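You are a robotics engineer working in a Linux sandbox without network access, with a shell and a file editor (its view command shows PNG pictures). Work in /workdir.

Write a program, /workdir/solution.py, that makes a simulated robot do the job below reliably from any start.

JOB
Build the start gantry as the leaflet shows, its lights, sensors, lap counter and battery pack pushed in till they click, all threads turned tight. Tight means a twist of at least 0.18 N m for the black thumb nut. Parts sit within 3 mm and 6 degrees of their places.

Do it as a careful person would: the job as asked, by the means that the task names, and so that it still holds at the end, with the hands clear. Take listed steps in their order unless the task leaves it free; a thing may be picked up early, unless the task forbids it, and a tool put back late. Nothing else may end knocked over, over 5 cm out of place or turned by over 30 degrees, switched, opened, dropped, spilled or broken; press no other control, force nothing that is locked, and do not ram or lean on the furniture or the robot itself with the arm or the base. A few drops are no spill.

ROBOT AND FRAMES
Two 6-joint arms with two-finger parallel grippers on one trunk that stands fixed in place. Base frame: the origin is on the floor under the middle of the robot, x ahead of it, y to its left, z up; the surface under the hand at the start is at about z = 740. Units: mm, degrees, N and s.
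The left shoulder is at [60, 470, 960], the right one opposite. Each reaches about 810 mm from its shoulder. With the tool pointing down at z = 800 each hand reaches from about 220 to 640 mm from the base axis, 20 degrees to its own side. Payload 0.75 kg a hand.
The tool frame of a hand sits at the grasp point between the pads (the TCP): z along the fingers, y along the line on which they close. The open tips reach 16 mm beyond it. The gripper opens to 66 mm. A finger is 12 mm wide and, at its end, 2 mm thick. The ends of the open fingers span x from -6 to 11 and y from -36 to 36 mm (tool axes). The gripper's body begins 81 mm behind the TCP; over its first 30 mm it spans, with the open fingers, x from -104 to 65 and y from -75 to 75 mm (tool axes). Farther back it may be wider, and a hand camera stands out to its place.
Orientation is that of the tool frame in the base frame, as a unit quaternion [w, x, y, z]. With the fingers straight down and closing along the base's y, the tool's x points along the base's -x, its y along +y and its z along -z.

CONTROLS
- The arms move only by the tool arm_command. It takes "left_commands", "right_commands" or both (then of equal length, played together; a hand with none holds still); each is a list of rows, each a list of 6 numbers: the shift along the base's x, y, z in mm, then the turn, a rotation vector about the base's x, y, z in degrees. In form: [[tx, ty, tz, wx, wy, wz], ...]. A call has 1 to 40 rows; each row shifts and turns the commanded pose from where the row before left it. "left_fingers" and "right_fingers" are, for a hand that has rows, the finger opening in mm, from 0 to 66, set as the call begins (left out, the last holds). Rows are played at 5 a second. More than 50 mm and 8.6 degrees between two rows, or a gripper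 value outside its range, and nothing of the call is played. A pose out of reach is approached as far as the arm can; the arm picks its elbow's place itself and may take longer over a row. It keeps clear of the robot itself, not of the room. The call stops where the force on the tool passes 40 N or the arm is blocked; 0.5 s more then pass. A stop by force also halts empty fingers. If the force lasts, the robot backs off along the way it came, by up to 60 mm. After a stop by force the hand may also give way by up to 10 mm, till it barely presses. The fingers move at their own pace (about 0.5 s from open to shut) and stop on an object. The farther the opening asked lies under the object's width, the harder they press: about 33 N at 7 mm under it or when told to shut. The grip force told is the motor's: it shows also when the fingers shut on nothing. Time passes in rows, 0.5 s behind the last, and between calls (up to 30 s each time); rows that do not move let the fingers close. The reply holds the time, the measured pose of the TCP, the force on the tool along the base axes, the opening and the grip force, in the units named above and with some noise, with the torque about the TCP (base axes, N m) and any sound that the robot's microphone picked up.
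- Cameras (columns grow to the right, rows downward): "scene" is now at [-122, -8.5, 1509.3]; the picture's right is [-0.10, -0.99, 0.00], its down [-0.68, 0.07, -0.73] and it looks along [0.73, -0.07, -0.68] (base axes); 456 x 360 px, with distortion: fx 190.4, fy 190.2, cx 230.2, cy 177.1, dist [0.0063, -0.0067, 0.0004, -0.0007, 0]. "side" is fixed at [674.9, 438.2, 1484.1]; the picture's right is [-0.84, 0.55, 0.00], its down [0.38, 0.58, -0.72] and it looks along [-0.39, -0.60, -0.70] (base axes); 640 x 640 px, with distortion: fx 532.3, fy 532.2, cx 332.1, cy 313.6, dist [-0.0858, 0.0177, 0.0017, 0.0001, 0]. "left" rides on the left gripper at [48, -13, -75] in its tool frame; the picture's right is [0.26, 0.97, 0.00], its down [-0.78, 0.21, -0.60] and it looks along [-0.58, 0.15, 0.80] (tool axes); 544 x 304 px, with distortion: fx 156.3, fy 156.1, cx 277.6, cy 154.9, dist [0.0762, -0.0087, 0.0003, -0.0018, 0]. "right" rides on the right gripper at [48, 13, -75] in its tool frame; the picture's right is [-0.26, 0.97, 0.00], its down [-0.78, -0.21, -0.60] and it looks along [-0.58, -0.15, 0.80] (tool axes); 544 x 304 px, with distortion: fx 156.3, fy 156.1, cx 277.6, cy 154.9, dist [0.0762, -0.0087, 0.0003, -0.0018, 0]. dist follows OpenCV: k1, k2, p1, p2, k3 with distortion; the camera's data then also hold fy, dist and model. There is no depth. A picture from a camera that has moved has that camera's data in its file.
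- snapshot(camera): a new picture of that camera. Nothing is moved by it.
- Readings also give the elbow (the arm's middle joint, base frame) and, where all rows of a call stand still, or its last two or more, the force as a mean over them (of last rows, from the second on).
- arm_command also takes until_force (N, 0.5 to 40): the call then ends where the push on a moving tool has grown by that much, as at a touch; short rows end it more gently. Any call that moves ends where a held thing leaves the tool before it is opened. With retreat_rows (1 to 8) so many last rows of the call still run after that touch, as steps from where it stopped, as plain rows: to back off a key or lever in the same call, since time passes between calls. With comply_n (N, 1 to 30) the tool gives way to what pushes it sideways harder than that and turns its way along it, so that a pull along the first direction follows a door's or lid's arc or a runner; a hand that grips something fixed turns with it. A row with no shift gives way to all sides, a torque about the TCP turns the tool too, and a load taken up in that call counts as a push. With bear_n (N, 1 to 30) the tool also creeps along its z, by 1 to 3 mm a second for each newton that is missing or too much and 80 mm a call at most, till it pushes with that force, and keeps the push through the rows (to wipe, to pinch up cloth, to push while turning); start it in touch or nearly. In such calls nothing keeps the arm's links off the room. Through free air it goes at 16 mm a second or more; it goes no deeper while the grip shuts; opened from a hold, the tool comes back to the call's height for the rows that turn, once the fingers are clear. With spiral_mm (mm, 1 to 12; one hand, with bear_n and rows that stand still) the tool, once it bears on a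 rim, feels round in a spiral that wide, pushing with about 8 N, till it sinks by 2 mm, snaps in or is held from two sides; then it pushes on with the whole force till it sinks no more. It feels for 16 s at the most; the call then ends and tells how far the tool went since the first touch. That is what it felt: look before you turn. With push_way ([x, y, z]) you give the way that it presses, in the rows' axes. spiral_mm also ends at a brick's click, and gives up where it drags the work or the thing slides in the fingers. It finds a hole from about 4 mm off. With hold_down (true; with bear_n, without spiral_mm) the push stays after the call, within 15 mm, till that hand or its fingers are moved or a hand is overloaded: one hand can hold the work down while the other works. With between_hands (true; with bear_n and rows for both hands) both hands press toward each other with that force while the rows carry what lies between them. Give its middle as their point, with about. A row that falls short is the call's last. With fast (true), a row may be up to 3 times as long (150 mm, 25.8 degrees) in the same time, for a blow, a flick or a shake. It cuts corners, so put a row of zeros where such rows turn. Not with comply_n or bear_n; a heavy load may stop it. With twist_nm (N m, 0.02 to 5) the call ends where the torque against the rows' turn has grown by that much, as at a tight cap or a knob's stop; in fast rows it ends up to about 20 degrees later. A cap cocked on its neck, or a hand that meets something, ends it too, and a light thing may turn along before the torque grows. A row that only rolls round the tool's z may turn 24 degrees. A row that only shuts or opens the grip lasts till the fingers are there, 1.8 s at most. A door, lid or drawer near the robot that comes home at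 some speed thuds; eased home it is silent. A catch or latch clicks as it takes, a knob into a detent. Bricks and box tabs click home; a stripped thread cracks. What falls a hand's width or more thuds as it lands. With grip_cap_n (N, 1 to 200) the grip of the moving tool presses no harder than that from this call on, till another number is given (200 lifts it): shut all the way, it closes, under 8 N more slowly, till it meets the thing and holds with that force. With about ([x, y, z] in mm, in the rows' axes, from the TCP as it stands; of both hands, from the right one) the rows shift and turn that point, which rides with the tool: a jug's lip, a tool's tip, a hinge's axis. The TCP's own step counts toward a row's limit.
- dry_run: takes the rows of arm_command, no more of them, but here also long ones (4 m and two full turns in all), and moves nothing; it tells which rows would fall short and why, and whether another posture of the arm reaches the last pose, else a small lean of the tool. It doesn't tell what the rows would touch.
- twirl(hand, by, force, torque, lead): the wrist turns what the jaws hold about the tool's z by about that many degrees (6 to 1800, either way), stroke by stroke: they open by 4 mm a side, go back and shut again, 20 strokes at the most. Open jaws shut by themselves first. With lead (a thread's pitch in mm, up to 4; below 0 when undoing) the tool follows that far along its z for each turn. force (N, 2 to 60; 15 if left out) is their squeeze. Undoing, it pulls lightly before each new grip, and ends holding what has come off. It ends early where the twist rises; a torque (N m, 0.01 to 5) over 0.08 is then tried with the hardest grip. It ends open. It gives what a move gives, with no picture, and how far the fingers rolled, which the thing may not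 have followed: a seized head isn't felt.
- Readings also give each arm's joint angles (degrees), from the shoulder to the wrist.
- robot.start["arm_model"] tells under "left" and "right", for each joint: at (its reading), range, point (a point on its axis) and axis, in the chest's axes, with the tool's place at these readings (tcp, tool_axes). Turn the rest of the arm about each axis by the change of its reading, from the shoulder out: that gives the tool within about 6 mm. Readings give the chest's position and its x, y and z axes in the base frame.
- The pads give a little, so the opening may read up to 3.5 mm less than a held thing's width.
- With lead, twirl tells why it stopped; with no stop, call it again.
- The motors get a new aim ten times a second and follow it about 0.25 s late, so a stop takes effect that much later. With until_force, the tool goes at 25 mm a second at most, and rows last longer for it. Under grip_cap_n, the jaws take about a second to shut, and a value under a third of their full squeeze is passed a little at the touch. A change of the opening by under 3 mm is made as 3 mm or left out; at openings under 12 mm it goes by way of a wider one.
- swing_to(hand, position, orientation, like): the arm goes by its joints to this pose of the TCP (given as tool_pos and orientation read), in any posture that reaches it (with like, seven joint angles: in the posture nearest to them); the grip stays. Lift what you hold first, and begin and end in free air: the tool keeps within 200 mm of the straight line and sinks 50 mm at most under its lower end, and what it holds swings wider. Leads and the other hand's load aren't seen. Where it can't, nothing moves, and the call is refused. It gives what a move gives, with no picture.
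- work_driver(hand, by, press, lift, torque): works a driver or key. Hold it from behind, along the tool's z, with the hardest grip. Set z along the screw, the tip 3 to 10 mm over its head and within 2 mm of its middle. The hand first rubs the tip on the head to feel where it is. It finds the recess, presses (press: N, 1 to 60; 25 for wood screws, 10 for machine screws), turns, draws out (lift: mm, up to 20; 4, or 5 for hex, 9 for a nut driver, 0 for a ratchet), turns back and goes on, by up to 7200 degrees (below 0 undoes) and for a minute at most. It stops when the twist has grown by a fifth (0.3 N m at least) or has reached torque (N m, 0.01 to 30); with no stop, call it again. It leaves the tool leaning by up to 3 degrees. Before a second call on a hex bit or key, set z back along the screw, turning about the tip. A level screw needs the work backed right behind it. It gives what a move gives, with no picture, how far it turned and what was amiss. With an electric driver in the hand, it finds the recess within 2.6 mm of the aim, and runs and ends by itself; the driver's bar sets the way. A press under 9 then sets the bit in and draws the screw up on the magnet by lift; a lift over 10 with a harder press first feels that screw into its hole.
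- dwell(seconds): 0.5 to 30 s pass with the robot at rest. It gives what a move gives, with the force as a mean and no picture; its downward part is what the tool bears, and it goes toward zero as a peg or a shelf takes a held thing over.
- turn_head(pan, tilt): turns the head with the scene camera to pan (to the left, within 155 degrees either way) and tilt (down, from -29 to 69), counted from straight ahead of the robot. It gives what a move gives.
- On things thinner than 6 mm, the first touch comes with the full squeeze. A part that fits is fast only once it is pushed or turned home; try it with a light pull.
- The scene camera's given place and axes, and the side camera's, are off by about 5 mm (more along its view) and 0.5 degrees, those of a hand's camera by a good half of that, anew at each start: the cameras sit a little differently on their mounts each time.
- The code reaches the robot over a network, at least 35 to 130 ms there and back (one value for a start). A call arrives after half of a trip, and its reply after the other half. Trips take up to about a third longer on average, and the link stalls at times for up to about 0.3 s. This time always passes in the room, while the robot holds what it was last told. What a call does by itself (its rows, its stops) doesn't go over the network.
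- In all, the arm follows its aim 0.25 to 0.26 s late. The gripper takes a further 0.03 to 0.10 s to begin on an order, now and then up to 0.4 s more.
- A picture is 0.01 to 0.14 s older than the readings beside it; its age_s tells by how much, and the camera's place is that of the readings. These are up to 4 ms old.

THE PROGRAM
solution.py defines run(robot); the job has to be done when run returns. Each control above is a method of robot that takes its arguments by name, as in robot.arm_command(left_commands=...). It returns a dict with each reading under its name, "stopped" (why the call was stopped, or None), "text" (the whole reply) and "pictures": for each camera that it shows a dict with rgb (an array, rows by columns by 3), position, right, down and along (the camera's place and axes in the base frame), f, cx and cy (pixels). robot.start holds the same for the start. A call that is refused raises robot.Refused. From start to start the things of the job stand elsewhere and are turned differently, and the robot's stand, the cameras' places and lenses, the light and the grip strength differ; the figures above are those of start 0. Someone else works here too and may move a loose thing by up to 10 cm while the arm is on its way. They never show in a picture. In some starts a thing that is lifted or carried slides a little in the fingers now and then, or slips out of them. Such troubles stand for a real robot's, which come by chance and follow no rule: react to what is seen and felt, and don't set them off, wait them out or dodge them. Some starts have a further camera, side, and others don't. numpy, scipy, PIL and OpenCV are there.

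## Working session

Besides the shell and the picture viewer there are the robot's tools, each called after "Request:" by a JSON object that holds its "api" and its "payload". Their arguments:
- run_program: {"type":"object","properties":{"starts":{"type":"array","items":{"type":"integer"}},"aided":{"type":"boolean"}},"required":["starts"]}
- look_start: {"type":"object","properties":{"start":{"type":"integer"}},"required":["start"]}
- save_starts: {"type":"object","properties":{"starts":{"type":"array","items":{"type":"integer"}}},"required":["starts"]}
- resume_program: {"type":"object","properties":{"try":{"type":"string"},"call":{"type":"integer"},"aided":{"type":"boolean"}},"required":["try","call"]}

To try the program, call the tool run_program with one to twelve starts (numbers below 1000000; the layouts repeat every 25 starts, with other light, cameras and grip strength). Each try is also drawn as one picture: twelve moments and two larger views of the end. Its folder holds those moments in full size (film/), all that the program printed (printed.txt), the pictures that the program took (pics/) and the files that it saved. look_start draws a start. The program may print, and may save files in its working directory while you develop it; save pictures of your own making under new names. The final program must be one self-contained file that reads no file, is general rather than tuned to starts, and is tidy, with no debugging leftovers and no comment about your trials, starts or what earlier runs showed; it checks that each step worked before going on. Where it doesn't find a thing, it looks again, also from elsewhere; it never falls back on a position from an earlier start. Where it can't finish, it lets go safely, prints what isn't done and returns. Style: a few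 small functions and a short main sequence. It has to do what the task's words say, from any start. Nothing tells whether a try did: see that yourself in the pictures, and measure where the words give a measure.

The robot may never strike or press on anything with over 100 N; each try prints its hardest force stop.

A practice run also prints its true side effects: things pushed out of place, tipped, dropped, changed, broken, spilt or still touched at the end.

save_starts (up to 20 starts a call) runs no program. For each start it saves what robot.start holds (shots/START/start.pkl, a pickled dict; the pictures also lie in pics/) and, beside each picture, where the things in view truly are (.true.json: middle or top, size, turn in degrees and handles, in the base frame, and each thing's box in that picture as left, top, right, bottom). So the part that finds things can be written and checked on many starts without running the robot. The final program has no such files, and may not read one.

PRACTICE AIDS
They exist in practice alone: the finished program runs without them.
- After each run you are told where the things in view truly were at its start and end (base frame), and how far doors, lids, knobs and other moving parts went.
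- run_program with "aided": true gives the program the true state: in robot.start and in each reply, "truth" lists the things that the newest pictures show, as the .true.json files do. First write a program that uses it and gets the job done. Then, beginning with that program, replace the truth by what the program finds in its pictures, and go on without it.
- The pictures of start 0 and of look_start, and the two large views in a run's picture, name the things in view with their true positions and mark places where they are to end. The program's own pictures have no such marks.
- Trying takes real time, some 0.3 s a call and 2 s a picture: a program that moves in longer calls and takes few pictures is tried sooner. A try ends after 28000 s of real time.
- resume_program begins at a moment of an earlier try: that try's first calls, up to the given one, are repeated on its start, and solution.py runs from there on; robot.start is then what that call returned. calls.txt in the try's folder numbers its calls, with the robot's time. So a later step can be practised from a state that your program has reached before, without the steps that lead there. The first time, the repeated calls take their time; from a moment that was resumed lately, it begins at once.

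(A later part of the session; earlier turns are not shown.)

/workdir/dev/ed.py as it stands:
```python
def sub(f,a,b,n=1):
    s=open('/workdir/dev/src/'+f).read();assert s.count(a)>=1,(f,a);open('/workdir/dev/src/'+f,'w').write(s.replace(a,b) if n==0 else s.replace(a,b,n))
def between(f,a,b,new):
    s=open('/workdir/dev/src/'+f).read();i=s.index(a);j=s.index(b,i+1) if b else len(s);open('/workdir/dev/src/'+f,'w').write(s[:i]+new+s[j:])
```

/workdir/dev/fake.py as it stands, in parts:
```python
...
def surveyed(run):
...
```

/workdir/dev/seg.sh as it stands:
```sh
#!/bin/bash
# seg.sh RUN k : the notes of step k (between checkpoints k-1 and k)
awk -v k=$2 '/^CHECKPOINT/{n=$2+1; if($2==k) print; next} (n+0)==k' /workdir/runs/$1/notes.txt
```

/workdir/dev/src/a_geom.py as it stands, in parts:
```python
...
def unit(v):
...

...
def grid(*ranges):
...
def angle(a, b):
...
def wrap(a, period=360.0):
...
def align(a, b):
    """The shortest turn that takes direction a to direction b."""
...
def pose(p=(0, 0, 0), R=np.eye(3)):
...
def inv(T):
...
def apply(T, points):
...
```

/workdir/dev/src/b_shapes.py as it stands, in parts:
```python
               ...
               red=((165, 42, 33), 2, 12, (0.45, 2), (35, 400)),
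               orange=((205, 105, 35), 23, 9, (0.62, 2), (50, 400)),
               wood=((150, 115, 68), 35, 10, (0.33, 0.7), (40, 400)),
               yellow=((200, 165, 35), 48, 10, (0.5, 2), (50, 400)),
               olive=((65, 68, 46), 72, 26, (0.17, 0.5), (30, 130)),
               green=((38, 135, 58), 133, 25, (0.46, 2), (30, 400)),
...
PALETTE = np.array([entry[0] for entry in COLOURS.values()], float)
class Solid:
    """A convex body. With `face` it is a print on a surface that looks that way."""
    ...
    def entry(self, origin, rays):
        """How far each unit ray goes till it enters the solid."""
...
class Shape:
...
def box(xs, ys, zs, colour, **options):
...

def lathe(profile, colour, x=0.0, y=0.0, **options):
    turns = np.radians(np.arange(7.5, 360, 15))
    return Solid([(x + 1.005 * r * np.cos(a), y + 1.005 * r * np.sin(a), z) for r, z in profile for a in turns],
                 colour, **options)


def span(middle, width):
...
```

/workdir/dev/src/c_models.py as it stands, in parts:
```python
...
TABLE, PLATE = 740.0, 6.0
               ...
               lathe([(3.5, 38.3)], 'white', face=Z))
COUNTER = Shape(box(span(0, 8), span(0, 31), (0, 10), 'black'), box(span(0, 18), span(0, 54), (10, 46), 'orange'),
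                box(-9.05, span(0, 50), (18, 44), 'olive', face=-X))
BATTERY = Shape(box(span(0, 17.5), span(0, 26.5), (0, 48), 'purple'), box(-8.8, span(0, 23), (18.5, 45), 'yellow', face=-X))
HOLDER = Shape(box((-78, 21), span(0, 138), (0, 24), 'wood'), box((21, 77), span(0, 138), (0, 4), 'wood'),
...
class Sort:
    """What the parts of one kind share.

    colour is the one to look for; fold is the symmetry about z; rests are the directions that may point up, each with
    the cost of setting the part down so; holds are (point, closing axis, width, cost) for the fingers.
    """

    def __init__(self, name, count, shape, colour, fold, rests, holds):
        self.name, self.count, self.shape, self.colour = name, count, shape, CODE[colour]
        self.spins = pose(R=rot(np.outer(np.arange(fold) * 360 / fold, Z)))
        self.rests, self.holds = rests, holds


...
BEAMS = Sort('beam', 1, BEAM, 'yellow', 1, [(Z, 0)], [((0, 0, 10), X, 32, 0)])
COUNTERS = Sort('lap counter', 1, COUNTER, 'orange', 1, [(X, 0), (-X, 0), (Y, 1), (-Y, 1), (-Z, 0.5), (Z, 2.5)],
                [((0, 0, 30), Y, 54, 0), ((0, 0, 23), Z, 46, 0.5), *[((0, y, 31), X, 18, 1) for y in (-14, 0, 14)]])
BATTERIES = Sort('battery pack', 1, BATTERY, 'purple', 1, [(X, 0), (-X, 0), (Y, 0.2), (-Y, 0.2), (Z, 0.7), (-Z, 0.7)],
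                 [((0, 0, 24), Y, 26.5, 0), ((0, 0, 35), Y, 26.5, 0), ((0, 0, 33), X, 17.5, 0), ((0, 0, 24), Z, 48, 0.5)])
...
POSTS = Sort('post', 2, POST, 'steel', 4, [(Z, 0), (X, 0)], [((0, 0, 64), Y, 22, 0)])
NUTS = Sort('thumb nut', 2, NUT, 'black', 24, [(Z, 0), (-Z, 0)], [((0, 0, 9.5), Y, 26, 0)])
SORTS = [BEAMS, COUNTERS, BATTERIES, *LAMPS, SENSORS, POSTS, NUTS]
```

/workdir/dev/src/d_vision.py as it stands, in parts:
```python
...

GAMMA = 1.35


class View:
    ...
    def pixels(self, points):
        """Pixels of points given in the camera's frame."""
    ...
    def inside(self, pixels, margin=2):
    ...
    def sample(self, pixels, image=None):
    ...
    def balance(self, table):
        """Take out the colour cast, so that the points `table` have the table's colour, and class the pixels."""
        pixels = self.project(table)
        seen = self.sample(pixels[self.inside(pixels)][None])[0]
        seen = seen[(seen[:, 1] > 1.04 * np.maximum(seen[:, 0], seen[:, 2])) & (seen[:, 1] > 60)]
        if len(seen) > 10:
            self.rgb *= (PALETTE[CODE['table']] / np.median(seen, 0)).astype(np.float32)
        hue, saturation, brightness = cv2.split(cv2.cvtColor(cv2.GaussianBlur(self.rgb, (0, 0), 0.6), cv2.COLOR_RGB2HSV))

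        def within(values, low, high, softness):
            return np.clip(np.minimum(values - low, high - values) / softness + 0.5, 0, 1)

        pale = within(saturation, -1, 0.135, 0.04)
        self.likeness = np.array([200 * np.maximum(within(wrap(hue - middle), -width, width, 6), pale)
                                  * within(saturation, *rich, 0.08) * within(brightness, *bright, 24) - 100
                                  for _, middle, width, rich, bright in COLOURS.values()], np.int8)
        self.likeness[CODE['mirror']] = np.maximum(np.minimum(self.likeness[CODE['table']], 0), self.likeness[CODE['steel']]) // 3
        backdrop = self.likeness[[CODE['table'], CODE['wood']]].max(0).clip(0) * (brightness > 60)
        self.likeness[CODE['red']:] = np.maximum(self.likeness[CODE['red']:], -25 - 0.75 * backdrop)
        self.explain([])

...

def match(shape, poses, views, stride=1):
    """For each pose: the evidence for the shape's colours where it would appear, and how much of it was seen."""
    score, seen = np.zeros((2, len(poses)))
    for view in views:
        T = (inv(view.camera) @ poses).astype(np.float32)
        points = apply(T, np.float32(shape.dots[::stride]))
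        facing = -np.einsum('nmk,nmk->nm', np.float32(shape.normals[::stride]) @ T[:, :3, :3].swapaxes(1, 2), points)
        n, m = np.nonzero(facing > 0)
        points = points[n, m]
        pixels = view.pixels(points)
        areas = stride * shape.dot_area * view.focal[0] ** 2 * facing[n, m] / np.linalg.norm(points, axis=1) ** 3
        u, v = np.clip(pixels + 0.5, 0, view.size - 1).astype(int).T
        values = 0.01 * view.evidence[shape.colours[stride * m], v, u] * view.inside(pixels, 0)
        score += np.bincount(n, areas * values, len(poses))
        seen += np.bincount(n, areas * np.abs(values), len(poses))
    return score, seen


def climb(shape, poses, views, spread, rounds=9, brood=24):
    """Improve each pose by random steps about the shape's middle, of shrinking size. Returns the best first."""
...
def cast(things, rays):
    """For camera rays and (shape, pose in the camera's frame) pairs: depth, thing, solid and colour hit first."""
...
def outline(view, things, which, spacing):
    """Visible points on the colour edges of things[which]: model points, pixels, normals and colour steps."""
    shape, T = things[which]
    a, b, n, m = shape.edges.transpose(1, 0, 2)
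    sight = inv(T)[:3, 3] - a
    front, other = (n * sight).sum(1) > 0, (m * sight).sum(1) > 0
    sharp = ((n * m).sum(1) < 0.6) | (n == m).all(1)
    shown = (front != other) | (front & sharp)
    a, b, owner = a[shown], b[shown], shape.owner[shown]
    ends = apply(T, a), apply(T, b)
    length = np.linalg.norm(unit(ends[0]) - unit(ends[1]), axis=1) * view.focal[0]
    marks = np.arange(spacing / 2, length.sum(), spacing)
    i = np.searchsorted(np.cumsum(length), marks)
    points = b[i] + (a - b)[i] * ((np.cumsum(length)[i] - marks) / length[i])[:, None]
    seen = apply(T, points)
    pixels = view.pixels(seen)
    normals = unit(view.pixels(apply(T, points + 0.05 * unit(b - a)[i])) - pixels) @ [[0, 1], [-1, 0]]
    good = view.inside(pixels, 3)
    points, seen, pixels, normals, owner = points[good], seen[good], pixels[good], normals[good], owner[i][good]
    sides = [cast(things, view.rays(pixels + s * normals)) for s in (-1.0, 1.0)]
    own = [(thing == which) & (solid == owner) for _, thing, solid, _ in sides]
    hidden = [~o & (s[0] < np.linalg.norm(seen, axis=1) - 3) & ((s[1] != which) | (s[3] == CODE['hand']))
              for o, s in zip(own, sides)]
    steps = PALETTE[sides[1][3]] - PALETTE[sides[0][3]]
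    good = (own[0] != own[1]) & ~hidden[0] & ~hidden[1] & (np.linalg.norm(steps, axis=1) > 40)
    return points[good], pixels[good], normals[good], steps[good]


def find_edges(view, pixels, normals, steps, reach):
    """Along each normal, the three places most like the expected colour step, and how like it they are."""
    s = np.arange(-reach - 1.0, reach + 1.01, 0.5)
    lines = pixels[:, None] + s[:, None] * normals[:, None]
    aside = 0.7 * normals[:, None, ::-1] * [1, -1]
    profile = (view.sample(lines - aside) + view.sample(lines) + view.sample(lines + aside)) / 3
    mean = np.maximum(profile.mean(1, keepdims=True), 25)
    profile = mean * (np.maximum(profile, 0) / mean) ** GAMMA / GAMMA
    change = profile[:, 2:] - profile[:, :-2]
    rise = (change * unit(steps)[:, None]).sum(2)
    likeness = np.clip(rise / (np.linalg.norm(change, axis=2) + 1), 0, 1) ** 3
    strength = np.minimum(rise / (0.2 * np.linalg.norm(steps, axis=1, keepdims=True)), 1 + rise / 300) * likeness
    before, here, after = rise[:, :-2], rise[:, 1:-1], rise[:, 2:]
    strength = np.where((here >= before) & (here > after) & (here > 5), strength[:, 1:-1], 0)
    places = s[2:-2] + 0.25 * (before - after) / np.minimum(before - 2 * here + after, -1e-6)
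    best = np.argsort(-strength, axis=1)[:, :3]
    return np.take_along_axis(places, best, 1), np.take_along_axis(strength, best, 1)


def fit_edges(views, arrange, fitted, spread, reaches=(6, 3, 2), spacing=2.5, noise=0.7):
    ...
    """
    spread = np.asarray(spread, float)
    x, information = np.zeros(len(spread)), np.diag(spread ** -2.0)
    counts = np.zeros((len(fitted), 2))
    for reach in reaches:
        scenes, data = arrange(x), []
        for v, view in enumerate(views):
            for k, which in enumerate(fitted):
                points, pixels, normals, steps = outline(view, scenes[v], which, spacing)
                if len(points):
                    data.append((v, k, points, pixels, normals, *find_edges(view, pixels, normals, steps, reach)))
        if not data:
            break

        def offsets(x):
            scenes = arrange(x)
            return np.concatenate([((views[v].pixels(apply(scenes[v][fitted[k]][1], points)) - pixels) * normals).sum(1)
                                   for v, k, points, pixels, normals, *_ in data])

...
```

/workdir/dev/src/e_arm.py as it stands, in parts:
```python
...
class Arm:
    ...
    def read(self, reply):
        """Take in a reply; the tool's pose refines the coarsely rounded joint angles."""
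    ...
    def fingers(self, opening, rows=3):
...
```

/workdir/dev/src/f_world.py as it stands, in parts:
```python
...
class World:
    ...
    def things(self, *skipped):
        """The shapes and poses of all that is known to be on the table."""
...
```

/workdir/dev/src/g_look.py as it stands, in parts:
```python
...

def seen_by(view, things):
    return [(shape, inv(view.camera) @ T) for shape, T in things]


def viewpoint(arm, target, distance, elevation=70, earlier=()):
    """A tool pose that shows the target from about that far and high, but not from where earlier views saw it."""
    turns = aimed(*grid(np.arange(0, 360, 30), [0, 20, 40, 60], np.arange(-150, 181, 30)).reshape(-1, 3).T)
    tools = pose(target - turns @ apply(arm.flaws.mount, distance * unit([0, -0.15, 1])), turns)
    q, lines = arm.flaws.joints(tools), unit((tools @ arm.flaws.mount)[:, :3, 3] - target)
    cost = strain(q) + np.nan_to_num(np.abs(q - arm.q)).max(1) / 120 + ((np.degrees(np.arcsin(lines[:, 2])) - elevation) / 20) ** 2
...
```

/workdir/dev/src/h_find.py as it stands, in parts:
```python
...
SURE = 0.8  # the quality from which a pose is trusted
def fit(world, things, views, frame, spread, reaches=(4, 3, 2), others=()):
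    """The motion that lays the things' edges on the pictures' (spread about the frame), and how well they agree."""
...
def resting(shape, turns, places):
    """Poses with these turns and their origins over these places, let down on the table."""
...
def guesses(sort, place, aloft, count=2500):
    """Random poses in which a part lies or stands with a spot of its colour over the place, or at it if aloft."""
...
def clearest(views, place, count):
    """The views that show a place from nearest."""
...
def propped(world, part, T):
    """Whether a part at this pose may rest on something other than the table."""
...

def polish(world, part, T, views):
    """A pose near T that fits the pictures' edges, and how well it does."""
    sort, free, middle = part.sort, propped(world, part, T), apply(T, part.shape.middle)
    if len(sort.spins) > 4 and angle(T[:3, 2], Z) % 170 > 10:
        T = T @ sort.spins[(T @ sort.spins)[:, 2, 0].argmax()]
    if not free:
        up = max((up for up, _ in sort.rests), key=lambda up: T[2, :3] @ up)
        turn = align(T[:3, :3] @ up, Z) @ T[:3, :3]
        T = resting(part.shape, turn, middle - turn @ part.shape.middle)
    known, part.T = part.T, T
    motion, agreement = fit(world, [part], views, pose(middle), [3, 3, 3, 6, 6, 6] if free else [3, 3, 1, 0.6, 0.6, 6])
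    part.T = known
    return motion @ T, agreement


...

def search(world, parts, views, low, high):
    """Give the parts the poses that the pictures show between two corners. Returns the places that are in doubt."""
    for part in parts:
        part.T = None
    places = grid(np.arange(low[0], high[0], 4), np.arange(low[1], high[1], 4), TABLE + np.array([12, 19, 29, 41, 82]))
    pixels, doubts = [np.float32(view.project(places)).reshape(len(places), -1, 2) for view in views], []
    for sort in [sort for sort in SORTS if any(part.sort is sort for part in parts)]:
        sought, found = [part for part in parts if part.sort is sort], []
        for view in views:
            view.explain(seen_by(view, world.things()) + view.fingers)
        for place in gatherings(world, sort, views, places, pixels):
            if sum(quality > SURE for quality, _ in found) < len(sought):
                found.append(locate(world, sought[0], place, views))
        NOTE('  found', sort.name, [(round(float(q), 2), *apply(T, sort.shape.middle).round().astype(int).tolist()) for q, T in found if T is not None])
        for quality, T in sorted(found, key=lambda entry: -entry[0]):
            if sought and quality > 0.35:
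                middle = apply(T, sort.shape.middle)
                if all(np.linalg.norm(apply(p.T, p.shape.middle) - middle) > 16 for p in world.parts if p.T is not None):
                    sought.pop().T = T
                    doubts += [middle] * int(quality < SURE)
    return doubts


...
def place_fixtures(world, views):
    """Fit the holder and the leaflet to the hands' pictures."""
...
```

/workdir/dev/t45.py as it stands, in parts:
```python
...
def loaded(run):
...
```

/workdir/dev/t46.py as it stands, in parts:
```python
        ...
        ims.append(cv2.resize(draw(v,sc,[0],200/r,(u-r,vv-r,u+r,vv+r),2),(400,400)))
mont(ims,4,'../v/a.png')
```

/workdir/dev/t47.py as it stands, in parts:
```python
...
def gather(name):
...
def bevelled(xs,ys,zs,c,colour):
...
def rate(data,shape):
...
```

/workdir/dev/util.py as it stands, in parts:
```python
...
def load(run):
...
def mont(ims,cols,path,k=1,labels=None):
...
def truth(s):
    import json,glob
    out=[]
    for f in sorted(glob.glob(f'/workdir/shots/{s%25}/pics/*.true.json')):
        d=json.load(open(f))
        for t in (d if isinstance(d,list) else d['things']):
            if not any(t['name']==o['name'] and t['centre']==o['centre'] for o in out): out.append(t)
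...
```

```bash
cd /workdir/dev; cp -r src src_old3; python - <<'E'
from ed import *
sub('b_shapes.py',"olive=((65, 68, 46), 72, 26, (0.17, 0.5), (30, 130))","olive=((75, 88, 62), 85, 35, (0.15, 0.5), (30, 150))")
sub('b_shapes.py',"orange=((205, 105, 35), 23, 9, (0.62, 2), (50, 400))","orange=((205, 110, 40), 23, 8, (0.64, 2), (50, 400))")
sub('b_shapes.py',"def lathe(",'''def bevelled(xs, ys, zs, bevel, colour):
    corners = grid(xs, ys, zs).reshape(-1, 3)
    return Solid(np.vstack([corners - bevel * np.sign(corners - corners.mean(0)) * (1 - axis) for axis in (X, Y, Z)]), colour)


def lathe(''')
sub('c_models.py',"""COUNTER = Shape(box(span(0, 8), span(0, 31), (0, 10), 'black'), box(span(0, 18), span(0, 54), (10, 46), 'orange'),
                box(-9.05, span(0, 50), (18, 44), 'olive', face=-X))
BATTERY = Shape(box(span(0, 17.5), span(0, 26.5), (0, 48), 'purple'), box(-8.8, span(0, 23), (18.5, 45), 'yellow', face=-X))""",
"""COUNTER = Shape(box(span(0, 8), span(0, 31), (0, 10), 'black'), bevelled(span(0, 18), span(0, 54), (10, 46), 0.75, 'orange'),
                box(-9.05, span(0, 50), (19, 44), 'olive', face=-X))
BATTERY = Shape(bevelled(span(0, 17.5), span(0, 26.5), (0, 48), 0.8, 'purple'),
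                box(-8.8, span(0, 23), (18.5, 45), 'yellow', face=-X))""")
sub('d_vision.py','''        pale = within(saturation, -1, 0.135, 0.04)
        self.likeness = np.array([200 * np.maximum(within(wrap(hue - middle), -width, width, 6), pale)
                                  * within(saturation, *rich, 0.08) * within(brightness, *bright, 24) - 100''',
'''        pale, richness = within(saturation, -1, 0.135, 0.04), saturation * np.maximum(brightness / 170, 1)
        self.likeness = np.array([200 * np.maximum(within(wrap(hue - middle), -width, width, 6), pale)
                                  * within(richness if rich[1] > 1 else saturation, *rich, 0.08)
                                  * within(brightness, *bright, 24) - 100''')
sub('d_vision.py','''model points, pixels, normals and colour steps."""''','''model points, pixels, normals and pairs of colours."""''')
sub('d_vision.py','''    steps = PALETTE[sides[1][3]] - PALETTE[sides[0][3]]
    good = (own[0] != own[1]) & ~hidden[0] & ~hidden[1] & (np.linalg.norm(steps, axis=1) > 40)
    return points[good], pixels[good], normals[good], steps[good]''','''    colours = PALETTE[np.column_stack([side[3] for side in sides])]
    good = (own[0] != own[1]) & ~hidden[0] & ~hidden[1] & (np.linalg.norm(colours[:, 1] - colours[:, 0], axis=1) > 40)
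    return points[good], pixels[good], normals[good], colours[good]''')
between('d_vision.py','def find_edges','    before, here','''def tint(rgb):
    return rgb / np.maximum(rgb.sum(-1, keepdims=True), 90)


def find_edges(view, pixels, normals, colours, reach):
    """Along each normal, the three places most like the step between the colours, and how like it they are."""
    s = np.arange(-reach - 1.0, reach + 1.01, 0.5)
    lines = pixels[:, None] + s[:, None] * normals[:, None]
    aside = 0.7 * normals[:, None, ::-1] * [1, -1]
    profile = (view.sample(lines - aside) + view.sample(lines) + view.sample(lines + aside)) / 3
    mean = np.maximum(profile.mean(1, keepdims=True), 25)
    profile = mean * (np.maximum(profile, 0) / mean) ** GAMMA / GAMMA
    steps, change = np.diff(colours, axis=1), profile[:, 2:] - profile[:, :-2]
    tones, shift = np.diff(tint(colours), axis=1), tint(profile[:, 2:]) - tint(profile[:, :-2])
    contrast = np.linalg.norm(tones, axis=2)
    tinted = (unit(shift) * unit(tones)).sum(2) * np.minimum(np.linalg.norm(shift, axis=2) / (TK * contrast + 1e-9), 1)
    likeness = np.maximum((unit(change) * unit(steps)).sum(2), tinted * (contrast > 0.13))
    rise = np.linalg.norm(change, axis=2) * likeness
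    strength = np.minimum(rise / (0.2 * np.linalg.norm(steps, axis=2)), 1 + rise / 300) * np.maximum(likeness, 0) ** 3
''')
sub('d_vision.py',"GAMMA = 1.35\n","GAMMA = 1.35\nTK = 0.2\n")
sub('d_vision.py',"points, pixels, normals, steps = outline(view, scenes[v], which, spacing)","points, pixels, normals, colours = outline(view, scenes[v], which, spacing)")
sub('d_vision.py',"find_edges(view, pixels, normals, steps, reach)))","find_edges(view, pixels, normals, colours, reach)))")
E
cat > t49.py <<'E'
exec(open("t47.py").read().split("if __name__")[0])
for name in sys.argv[1:]:
    D=gather(name);shape=D[0][1].shape
    for TK in (1e9,0.3,0.15,0.08): print(name,len(D),TK,rate(D,shape),flush=True)
E
python t49.py counter battery sensor "green" "yellow" red
```

```text
counter 30 1000000000.0 agree 0.598 (held 0.571) depth 1.40 (held -0.90)
counter 30 0.3 agree 0.831 (held 0.843) depth 1.16 (held -0.75)
counter 30 0.15 agree 0.859 (held 0.854) depth 1.25 (held -0.79)
counter 30 0.08 agree 0.866 (held 0.860) depth 1.56 (held -0.79)
battery 27 1000000000.0 agree 0.691 (held 0.642) depth 0.96 (held -0.30)
battery 27 0.3 agree 0.749 (held 0.721) depth 0.66 (held -0.47)
battery 27 0.15 agree 0.781 (held 0.764) depth 0.44 (held -0.36)
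battery 27 0.08 agree 0.811 (held 0.804) depth 0.44 (held -0.18)
sensor 42 1000000000.0 agree 0.725 (held 0.701) depth 1.05 (held -0.05)
sensor 42 0.3 agree 0.747 (held 0.731) depth 1.01 (held -0.12)
sensor 42 0.15 agree 0.746 (held 0.729) depth 0.17 (held -0.33)
sensor 42 0.08 agree 0.744 (held 0.727) depth 0.16 (held -0.22)
green 29 1000000000.0 agree 0.743 (held 0.760) depth 1.82 (held -0.13)
green 29 0.3 agree 0.754 (held 0.774) depth 1.88 (held -0.17)
green 29 0.15 agree 0.765 (held 0.782) depth 1.81 (held -0.18)
green 29 0.08 agree 0.767 (held 0.782) depth 1.84 (held -0.19)
yellow 32 1000000000.0 agree 0.779 (held 0.791) depth 0.98 (held -0.06)
yellow 32 0.3 agree 0.815 (held 0.824) depth 0.52 (held -0.20)
yellow 32 0.15 agree 0.822 (held 0.817) depth -0.27 (held -0.28)
yellow 32 0.08 agree 0.824 (held 0.818) depth -0.58 (held -0.24)
red 29 1000000000.0 agree 0.796 (held 0.793) depth 1.78 (held 0.17)
red 29 0.3 agree 0.801 (held 0.800) depth 1.98 (held 0.21)
red 29 0.15 agree 0.806 (held 0.804) depth 2.09 (held 0.18)
red 29 0.08 agree 0.810 (held 0.805) depth 1.67 (held 0.15)
```

```bash
cd /workdir/runs; ls 023_start138 023_start138/film; cd ../dev; ./seg.sh 023_start138 12 | cut -c1-160; python - <<'E'
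import cv2,glob,numpy as np
a=[cv2.imread(f) for f in sorted(glob.glob('/workdir/runs/023_start138/film/*'))[-2:]]
print([x.shape for x in a])
E
```

```text
023_start138:
calls.txt
film
film.png
log.pkl
notes.txt
pics
printed.txt
solution.py
state_0.pkl
state_1.pkl
state_10.pkl
state_11.pkl
state_12.pkl
state_2.pkl
state_3.pkl
state_4.pkl
state_5.pkl
state_6.pkl
state_7.pkl
state_8.pkl
state_9.pkl

023_start138/film:
00_0s.png
01_35s.png
02_95s.png
03_142s.png
04_231s.png
05_372s.png
06_533s.png
07_840s.png
08_987s.png
09_1154s.png
10_1427s.png
11_1654s.png
plan battery pack 6.22 right 26.50 None
 # 105 call 681 t 1564.10
pick battery pack right lean 29.96 0.70 0.42 [-0.4, 0.7, 1.0, -0.0, -0.3, -0.3]
    settle [-1.5, 0.0, -0.7, -0.2, 0.3, 0.3]
    settle [0.4, 0.6, 1.0, 0.1, 0.1, -0.0]
  miss [4.9, 3.1, 2.5, 0.6, -0.8, -0.3]
** TROUBLE the battery pack is not where it was
  found battery pack [(1.16, 261, -224, 750)]
plan battery pack 7.03 right 26.50 None
 # 109 call 703 t 1603.00
pick battery pack right lean 44.91 0.67 0.52 [-0.7, 0.2, -1.0, -0.1, -0.1, -0.2]
    settle [0.8, 1.2, 0.5, -0.2, -0.4, 0.2]
    settle [-0.7, 0.9, -0.1, 0.3, 0.1, 0.2]
  miss [1.1, -0.2, 0.4, -0.1, 0.1, -0.4]
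  width 25.20 26.50
plan battery pack 1.74 right 26.20 None
 # 110 call 714 t 1629.20
  grip [0.75, 0.35] [-0.2, 0.1, 1.0, 0.4, 0.2, 0.1]
  gantry 0.90 [-1.4, 0.1, -0.2, -0.0, 0.3, -0.0]
    then 0.90 [0.0, 0.0, -0.0, 0.0, 0.0, 0.0]
  aim [2.9, -0.9, 40.9] 41.01 [-0.3, 0.2, -0.0] [1.3, 1.3, 1.9]
    settle [-0.0, 2.1, 0.5, -0.0, -0.6, -0.1]
    settle [-0.2, 0.7, 0.2, 0.2, 0.1, 0.1]
 # 111 call 718 t 1635.50
  grip [0.71, 0.37] [-0.3, -0.1, 0.4, 0.3, -0.3, 0.1]
  gantry 0.93 [-0.5, 0.0, -0.5, -0.0, 0.2, 0.1]
    then 0.94 [0.1, 0.0, -0.1, 0.0, 0.0, 0.0]
  aim [1.5, -0.8, 20.0] 20.19 [-0.3, -0.4, -0.4] [-2.2, -4.5, 2.9]
    settle [-0.3, 0.2, 0.0, -0.1, 0.1, 0.0]
  probe [1.9, -0.3, 1.7, 0.0, -0.4, 0.0] [-3.3, -2.8, 5.8]
 # 112 call 722 t 1641.20
  grip [0.68, 0.28] [0.4, 0.1, -0.6, -0.1, 0.8, 0.3]
  gantry 0.93 [0.3, 0.0, -0.2, 0.0, 0.3, -0.1]
    then 0.93 [0.1, 0.0, -0.1, 0.0, -0.0, 0.0]
  aim [0.7, -0.2, 10.8] 10.89 [0.2, 0.4, -0.1] [-3.4, -3.1, 5.1]
  feed 3.61 [0.8, 0.0, 2.2, -0.0, -0.2, 0.2] [-4.7, -6.0, 6.8]
      || heard: snap
  feed -2.00 [0.7, 0.2, 2.8, -0.1, -0.9, 0.2] [-7.2, -5.6, 9.9]
CHECKPOINT 12 call 727 t 1648.70 cpu 134
[(400, 640, 3), (400, 640, 3)]
```

View /workdir/runs/023_start138/film.png

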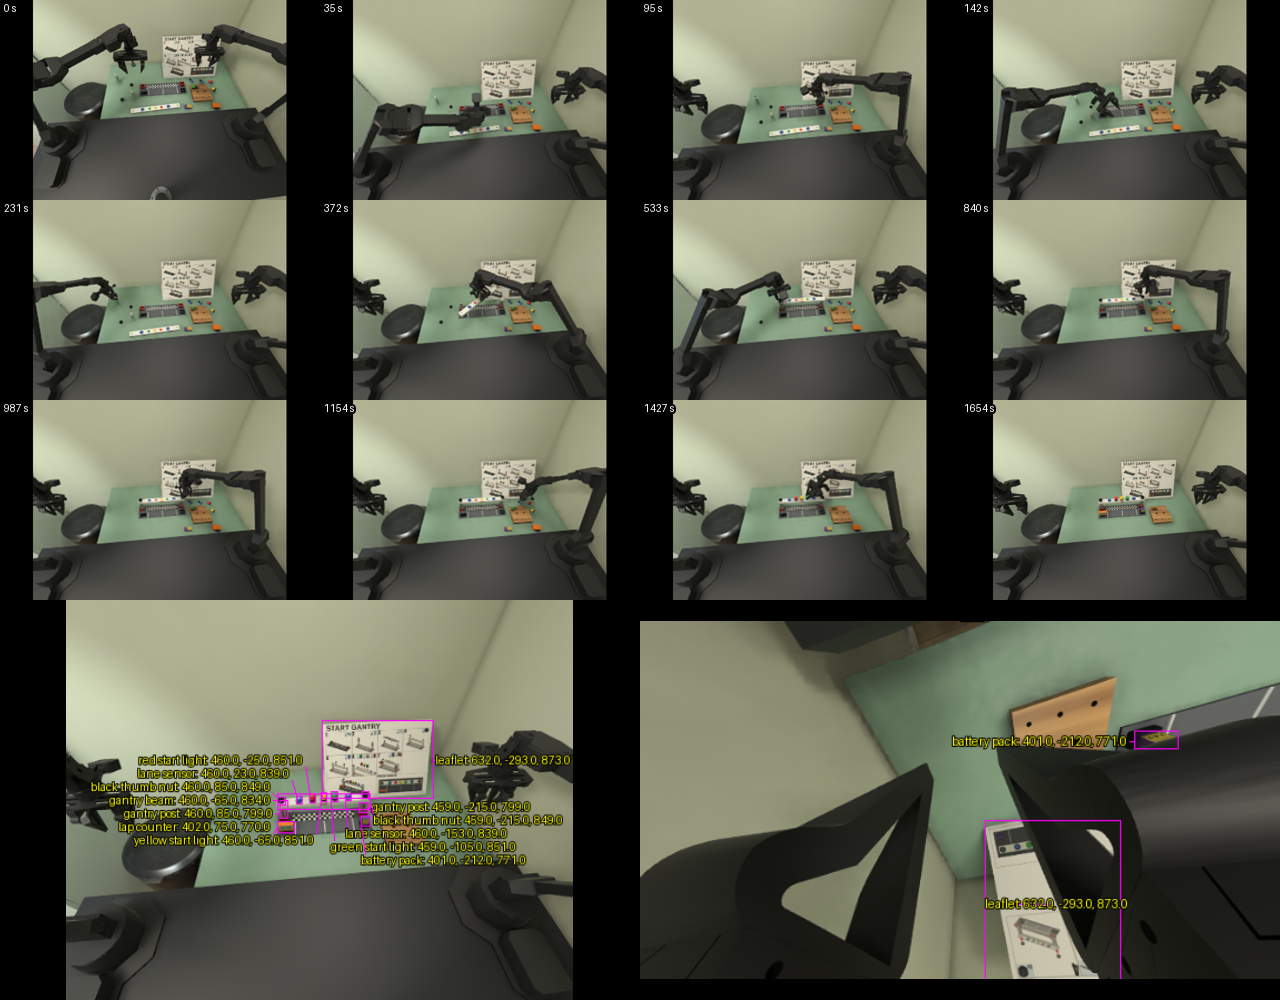

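```bash
cd /workdir/dev; ls ../shots/14 ../shots/14/pics; python - <<'E'
import json,cv2,glob,numpy as np,util
ims=[];lab=[]
for n in range(25):
  for name in('battery pack','lap counter'):
    best=None
    for f in glob.glob(f'/workdir/shots/{n}/pics/*.true.json'):
        d=json.load(open(f));d=d if isinstance(d,list) else d.get('things',d)
        for t in d:
            if t['name']==name and 'box' in t:
                im=cv2.imread(f.replace('.true.json','.png'));l,tp,r,b=t['box']
                if l>0 and tp>0 and r<im.shape[1] and b<im.shape[0] and (best is None or (r-l)*(b-tp)>best[0]): best=((r-l)*(b-tp),im,t)
    if best:
        _,im,t=best;l,tp,r,b=t['box'];c=((l+r)/2,(tp+b)/2);s=int(max(r-l,b-tp)*1.3)+6
        ims.append(cv2.resize(cv2.getRectSubPix(im,(s,s),c),(160,160),interpolation=cv2.INTER_CUBIC)[:,:,::-1]);lab.append(f"{n} t{t['tilt']} z{t['centre'][2]:.0f}")
util.mont(ims,10,'../v/a.png',labels=lab)
E
```

```text
../shots/14:
pics
start.pkl

../shots/14/pics:
000_left.json
000_left.png
000_left.true.json
000_right.json
000_right.png
000_right.true.json
000_scene.json
000_scene.png
000_scene.true.json
000_side.json
000_side.png
000_side.true.json
```

View /workdir/v/a.png

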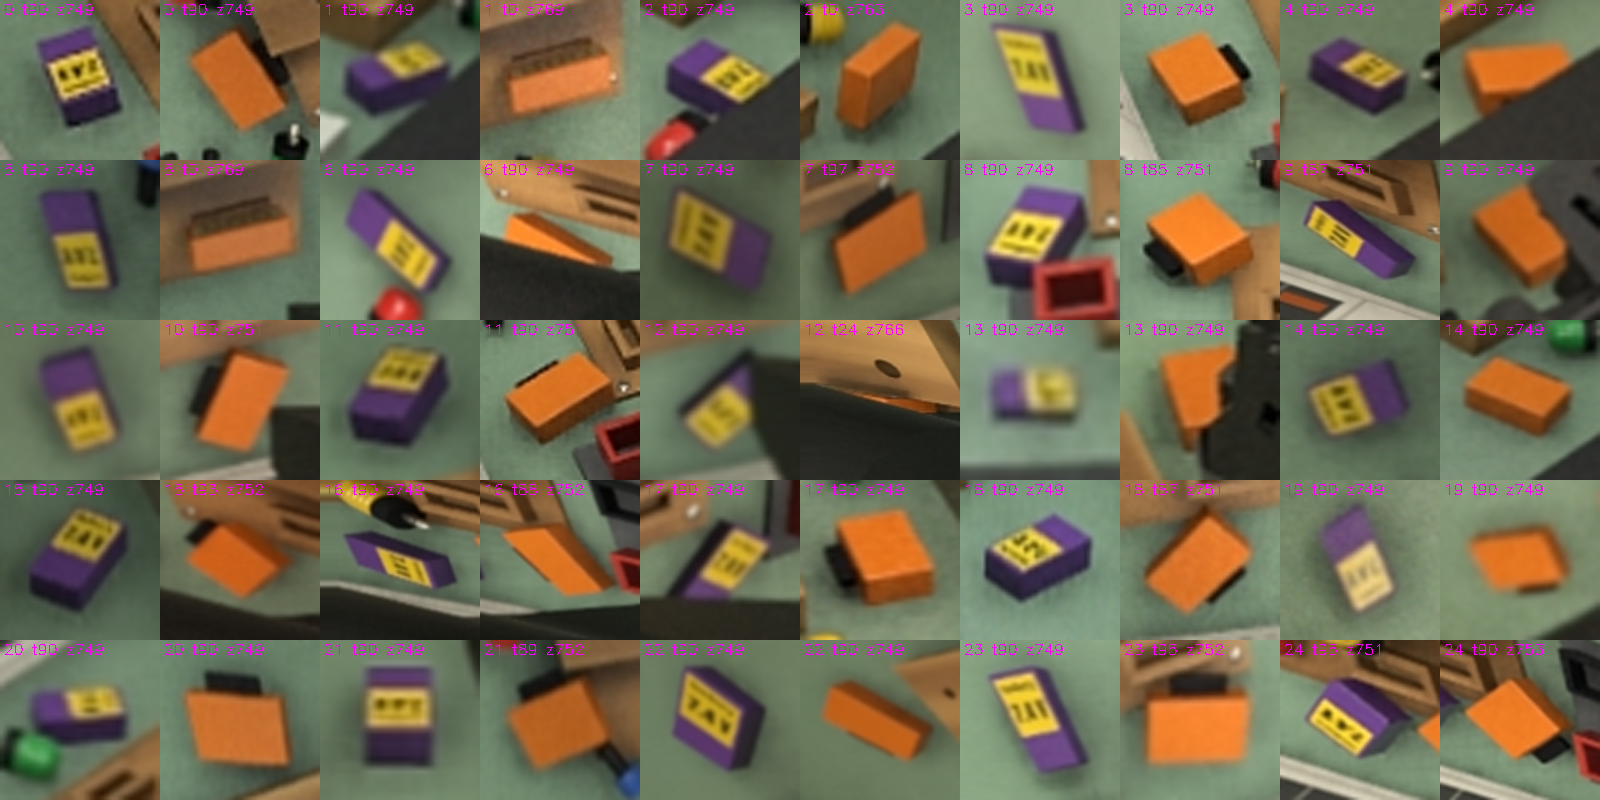

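```bash
cd /workdir/dev; python - <<'E'
from ed import *
sub('d_vision.py',"GAMMA = 1.35\nTK = 0.2\n","GAMMA = 1.35\n")
sub('d_vision.py',"(TK * contrast + 1e-9)","(0.15 * contrast + 1e-9)")
sub('d_vision.py','''def match(shape, poses, views, stride=1):
    """For each pose: the evidence for the shape's colours where it would appear, and how much of it was seen."""''',
'''def seen_by(view, things):
    return [(shape, inv(view.camera) @ T) for shape, T in things]


def match(shape, poses, views, stride=1, screens=()):
    """For each pose: the evidence for the shape's colours where it would appear, and how much of it was seen.

    What lies behind the things `screens` is left out.
    """''')
sub('d_vision.py','''view.inside(pixels, 0)
''','''view.inside(pixels, 0)
        if screens:
            values *= cast(seen_by(view, screens), unit(points))[0] > np.linalg.norm(points, axis=1) - 3
''')
sub('g_look.py','''def seen_by(view, things):
    return [(shape, inv(view.camera) @ T) for shape, T in things]


''','')
sub('c_models.py',"rests are the directions that may point up, each with\n    the cost of setting the part down so; holds are (point, closing axis, width, cost) for the fingers.",
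 "rests are the directions that may point up, the\n    commonest first, each with the cost of setting the part down so; holds are (point, closing axis, width, cost).")
sub('c_models.py',"1, [(X, 0), (-X, 0), (Y, 0.2)","1, [(-X, 0), (X, 0), (Y, 0.2)")
sub('c_models.py',"[(Z, 0), (-Z, 0)], [((0, 0, 9.5), Y, 26, 0)])","[(Z, 0), (-Z, 0), (X, 1)], [((0, 0, 9.5), Y, 26, 0)])")
between('h_find.py','def polish','def search','''def polish(world, part, T, views, sway=6):
    """A pose near T that fits the pictures' edges, and how well it does."""
    sort, free, middle = part.sort, propped(world, part, T), apply(T, part.shape.middle)
    if len(sort.spins) > 4 and angle(T[:3, 2], Z) % 170 > 10:
        T = T @ sort.spins[(T @ sort.spins)[:, 2, 0].argmax()]
    if not free:
        up = max((up for up, _ in sort.rests), key=lambda up: T[2, :3] @ up)
        turn = align(T[:3, :3] @ up, Z) @ T[:3, :3]
        T = resting(part.shape, turn, middle - turn @ part.shape.middle)
    known, part.T = part.T, T
    motion, agreement = fit(world, [part], views, pose(middle), [3, 3, 3, sway, sway, 6] if free else [3, 3, 1, 0.6, 0.6, 6])
    part.T, T = known, motion @ T
    return T, agreement - 0.04 * max(abs(apply(T, part.shape.points)[:, 2].min() - TABLE) - 1.5, 0) * (not free)


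def appraise(world, part, results, views):
    """The qualities of (pose, agreement of its edges) pairs, their colours counted in."""
    scores, seen = np.hstack([match(part.shape, T[None], views, 1, world.things(part) + [(part.shape, T)]) for T, _ in results])
    return np.array([agreement for _, agreement in results]) + 0.5 * scores / (seen.max() + 20)


def alike(sort, poses, T):
    """Which of the poses are turned much as T is."""
    return (poses[:, :3, 2] @ T[:3, 2] > 0.8) & ((poses[:, :3, 0] @ T[:3, 0] > 0.9) | (len(sort.spins) > 1))


def locate(world, part, place, views):
    """The quality of the pose that best explains the pictures with the part's colour about here, that pose, and whether
    it is beyond doubt."""
    sort, views = part.sort, clearest(views, place, 4)
    if not views:
        return 0, None, False
    poses, spread = guesses(sort, place, False), [4, 4, 0, 0, 0, 8]
    if propped(world, part, poses[0]) and sort not in (BEAMS, POSTS):
        poses, spread = np.vstack([poses, guesses(sort, place, True)]), [4, 4, 4, 10, 10, 10]
    scores, starts = match(part.shape, poses, views, 3)[0], []
    while len(starts) < 6 and np.isfinite(scores.max()):
        starts.append(poses[scores.argmax()])
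        scores[alike(sort, poses, starts[-1])] = -np.inf
    results = [polish(world, part, T, views) for T in climb(part.shape, np.array(starts), views, spread, 8, 16)[:4]]
    poses = np.array([T for T, _ in results])
    qualities = appraise(world, part, results, views) + 0.05 * (poses[:, 2, :3] @ sort.rests[0][0] > 0.9)
    quality, T = qualities.max(), poses[qualities.argmax()]
    rivals = qualities[~alike(sort, poses, T)]
    NOTE('    locate', sort.name, len(views), qualities, rivals)
    return quality, T, quality > SURE and (rivals < quality - 0.06).all() and len(views) > 1 + 2 * propped(world, part, T)


''')
between('h_find.py',"            if sum(quality > SURE for quality, _ in found)","    return doubts",'''            if sum(quality > SURE for quality, *_ in found) < len(sought):
                found.append(locate(world, sought[0], place, views))
        NOTE('  found', sort.name, [(round(float(q), 2), sure, *apply(T, sort.shape.middle).round().astype(int).tolist()) for q, T, sure in found if T is not None])
        for quality, T, sure in sorted(found, key=lambda entry: -entry[0]):
            if sought and quality > 0.4:
                middle = apply(T, sort.shape.middle)
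                if all(np.linalg.norm(apply(p.T, p.shape.middle) - middle) > 16 for p in world.parts if p.T is not None):
                    sought.pop().T = T
                    doubts += [middle] * (not sure)
''')
E
cat > bench.py <<'E'
"""bench.py RUN... : finds all parts again from a run's first pictures"""
exec(open("t45.py").read().split("if __name__")[0])
NAMES={'gantry beam':'beam','gantry post':'post','black thumb nut':'thumb nut','red start light':'red light','yellow start light':'yellow light','green start light':'green light'}
_locate=locate;F=[]
def locate(w,p,place,views):
    r=_locate(w,p,place,views);F.append((p.sort,r,R[0]));return r
R=[None]
def NOTE(*a):
    if a[0]=='    locate': R[0]=a[-1]
for run in sys.argv[1:]:
    if run.startswith('019'): w,V,n=surveyed(run);place_fixtures(w,V)
    else: w,V,n=loaded(run)
    t=time.process_time();F.clear();low,high=w.bounds-[[45],[0]]
    d=search(w,w.parts,V,low,high);tr=util.truth(n%25);b=[x for x in tr if x['name']=='start line base'][0]['centre'];M=pose([b[0],b[1],740])@inv(w.base.T);out=[]
    for sort in SORTS:
        C=[x for x in tr if NAMES.get(x['name'],x['name'])==sort.name];s=sort.name[:3]+':'
        for _,(q,T,sure),rv in [f for f in F if f[0] is sort]:
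            if T is None: continue
            es=[np.linalg.norm(x['centre']-apply(M@T,sort.shape.middle)) for x in C] or [0];e=min(es);used=any(p.T is T for p in w.parts)
            if used:
                s+=' %.2f'%q+'' +('' if sure else '?')+('/%.2f'%rv.max() if len(rv) and rv.max()>q-0.15 else '')+('!!%.0f'%e if e>3.5 else '')
                if C and abs(angle(T[:3,2],Z)-C[int(np.argmin(es))]['tilt'])>4: s+='!!tilt%.0f(%d)'%(angle(T[:3,2],Z),C[int(np.argmin(es))]['tilt'])
                if sort in(COUNTERS,BATTERIES) and T[2,:3]@sort.rests[0][0]<0.9: s+=' x'+str(T[:3,0].round(1))
            elif q>0.4: s+=' [%.2f%s]'%(q,' ok!' if e<10 else '')
        out.append(s+' MISSING'*sum(p.T is None and p.sort is sort for p in w.parts))
    print(run[4:],len(V),'cpu %.0f'%(time.process_time()-t),' '.join(out),flush=True)
E
cat > bench.sh <<'E'
cd /workdir/runs; A=($(ls -d $@)); cd ../dev; h=$((${#A[@]}/2))
(python bench.py ${A[@]:0:$h} > /tmp/a.txt 2>&1 & python bench.py ${A[@]:$h} > /tmp/b.txt 2>&1; wait); cat /tmp/a.txt /tmp/b.txt
E
time bash bench.sh 023_* 019_*
```

```text
start100 15 cpu 16 bea: 1.29/1.22 lap: 1.35 bat: 1.10 red: 1.30 yel: 1.20 gre: 1.06 lan: 1.30 1.11 pos: 1.08 1.21 thu: 1.32/1.20 1.11
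start101 16 cpu 19 bea: 1.13?/1.08 lap: 0.89?/0.88 x[ 1. -0.  0.] bat: 1.21 red: 1.14 yel: 1.11 gre: 1.14 lan: 1.22 1.07 pos: 1.29 1.27 thu: 1.10 0.70?!!532!!tilt92(0) [0.54] [0.57] [0.52 ok!] [0.58] [0.55] [0.40]
start102 15 cpu 17 bea: 1.24?/1.20 lap: 1.00?/0.99 x[-1.  -0.1 -0. ] bat: [0.41] 0.55? red: 1.26 yel: 1.23 gre: 1.21 lan: 1.20 1.33 pos: 1.24 1.29 thu: 1.37 1.10/0.95
start103 15 cpu 24 bea: 0.94/0.88 lap: [0.59] 1.11/0.98 bat: 1.00 red: 1.20 yel: 1.28 gre: 1.19 lan: 1.33 1.13 pos: 1.10 1.07 thu: 1.15 0.99/0.86
start104 15 cpu 17 bea: 1.05?/1.01 lap: 1.26 bat: 1.29 red: 1.20 yel: 1.21 gre: 1.09? lan: 1.27 1.28 pos: 1.24 1.20 thu: 1.26 1.29
start105 15 cpu 13 bea: 1.04?/1.00 lap: 0.94/0.87 x[ 1. -0. -0.] bat: 1.28 red: 1.26 yel: 1.19 gre: 1.14 lan: 1.15!!tilt90(79) 1.39 pos: 1.07 1.25 thu: 1.24/1.18 1.05/0.95
start107 12 cpu 16 bea: 1.44?/1.39 lap: 1.16 bat: 1.27 red: 1.06 yel: 1.09 gre: 1.24 lan: 1.23 1.32 pos: 1.30 1.19 thu: 0.91!!5!!tilt180(0) 1.16/1.03
start109 15 cpu 20 bea: 1.19?/1.13 lap: 1.36 bat: 1.29? red: 1.26 yel: 1.27 gre: 1.26 lan: 1.39 1.30 pos: 1.30 1.32 thu: 1.36/1.25 1.08/0.94
start111 16 cpu 24 bea: 1.11?/1.07 lap: [0.70 ok!] 1.17? bat: 1.35 red: 1.28 yel: 1.24 gre: 1.27 lan: 1.32 1.03 pos: 1.14 1.22 thu: 1.22/1.09 1.20
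start112 16 cpu 27 bea: 1.24?/1.19 lap: 0.99/0.90 x[ 0.9 -0.   0.4] bat: 1.34 red: 1.32 yel: 1.35 gre: 1.32 lan: 1.39 1.32 pos: 1.21 1.28 thu: 1.25 1.05
start113 15 cpu 22 bea: 1.12?/1.08 lap: 1.20 bat: 1.05 red: 1.22 yel: 1.25 gre: 0.89?/0.80!!tilt7(32) lan: 1.21 1.25 pos: 1.36 1.30 thu: 1.12 1.17
start116 16 cpu 20 bea: 1.20?/1.14 lap: 1.22 bat: 1.29 red: 1.23 yel: 1.26 gre: 1.02 lan: 1.36 1.35? pos: 1.19 1.26 thu: 1.41 1.24/1.12
start126 37 cpu 28 bea: 1.13?/1.08 lap: 1.04 x[ 1.  0. -0.] bat: 1.02 red: 1.23!!4 yel: 1.24 gre: 1.19 lan: 1.31 1.13!!4 pos: 1.25 1.22 thu: 0.95/0.83 1.17/1.05
start127 34 cpu 29 bea: 1.22?/1.18 lap: 1.08 x[-1.  -0.1 -0. ] bat: 1.24 red: 1.29 yel: 1.30 gre: 1.17 lan: 1.31 1.34 pos: 1.24 1.24 thu: 1.18 1.31/1.18
start130 15 cpu 16 bea: 1.23?/1.17 lap: 0.98?/0.90!!8!!tilt21(0) x[-0.9 -0.  -0.4] bat: 1.20 red: 1.18 yel: 1.06 gre: 1.29 lan: 0.99!!tilt90(79) 1.19 pos: 1.26 0.99 thu: 1.18/1.12 1.02/0.95
start131 16 cpu 16 bea: 1.25?/1.20 lap: 1.19 bat: 1.35 red: 1.19 yel: 1.22 gre: 1.22 lan: 1.33 1.27 pos: 1.29 1.29 thu: 1.22 1.02!!4!!tilt180(0)
start133 16 cpu 19 bea: 1.11?/1.06 lap: 1.38 bat: 1.33 red: 1.34 yel: 1.35 gre: 1.32 lan: 1.37 1.35 pos: 1.22 1.04 thu: 1.33/1.19 1.37/1.25
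start134 15 cpu 21 bea: 1.20?/1.17 lap: 1.23 bat: 1.26 red: 1.20 yel: 1.16 gre: 1.27 lan: 1.27 1.33 pos: 1.21 1.14 thu: 1.31 1.17
start135 17 cpu 24 bea: 0.97/0.91 lap: 1.18!!tilt96(90) bat: 1.31 red: 1.18 yel: 1.30 gre: 1.25 lan: 1.39 1.30 pos: 1.17 0.95!!4 thu: 1.32 1.00/0.88
start136 16 cpu 22 bea: 1.14/1.08 lap: 1.31? bat: 1.33 red: 1.20 yel: 1.23 gre: 1.15 lan: 1.28 0.96 pos: 1.19 1.20 thu: 0.92/0.83 [0.52] [0.60] 0.89?/0.86!!7!!tilt90(0)
start137 36 cpu 34 bea: 1.16?/1.14 lap: 1.07 x[0.9 0.  0.4] bat: 1.38 red: 1.33 yel: 1.39 gre: 1.32 lan: 1.30 1.25 pos: 1.29 1.21 thu: 1.10 0.94/0.79
start138 16 cpu 15 bea: 1.08/1.02 lap: 1.19 bat: 1.32 red: 1.26 yel: 1.31 gre: 0.98?/0.86!!tilt14(32) lan: 1.26 1.29 pos: 1.30 1.19? thu: 1.36 1.01/0.87
real	4m30.196s
user	8m17.118s
sys	0m4.494s
```

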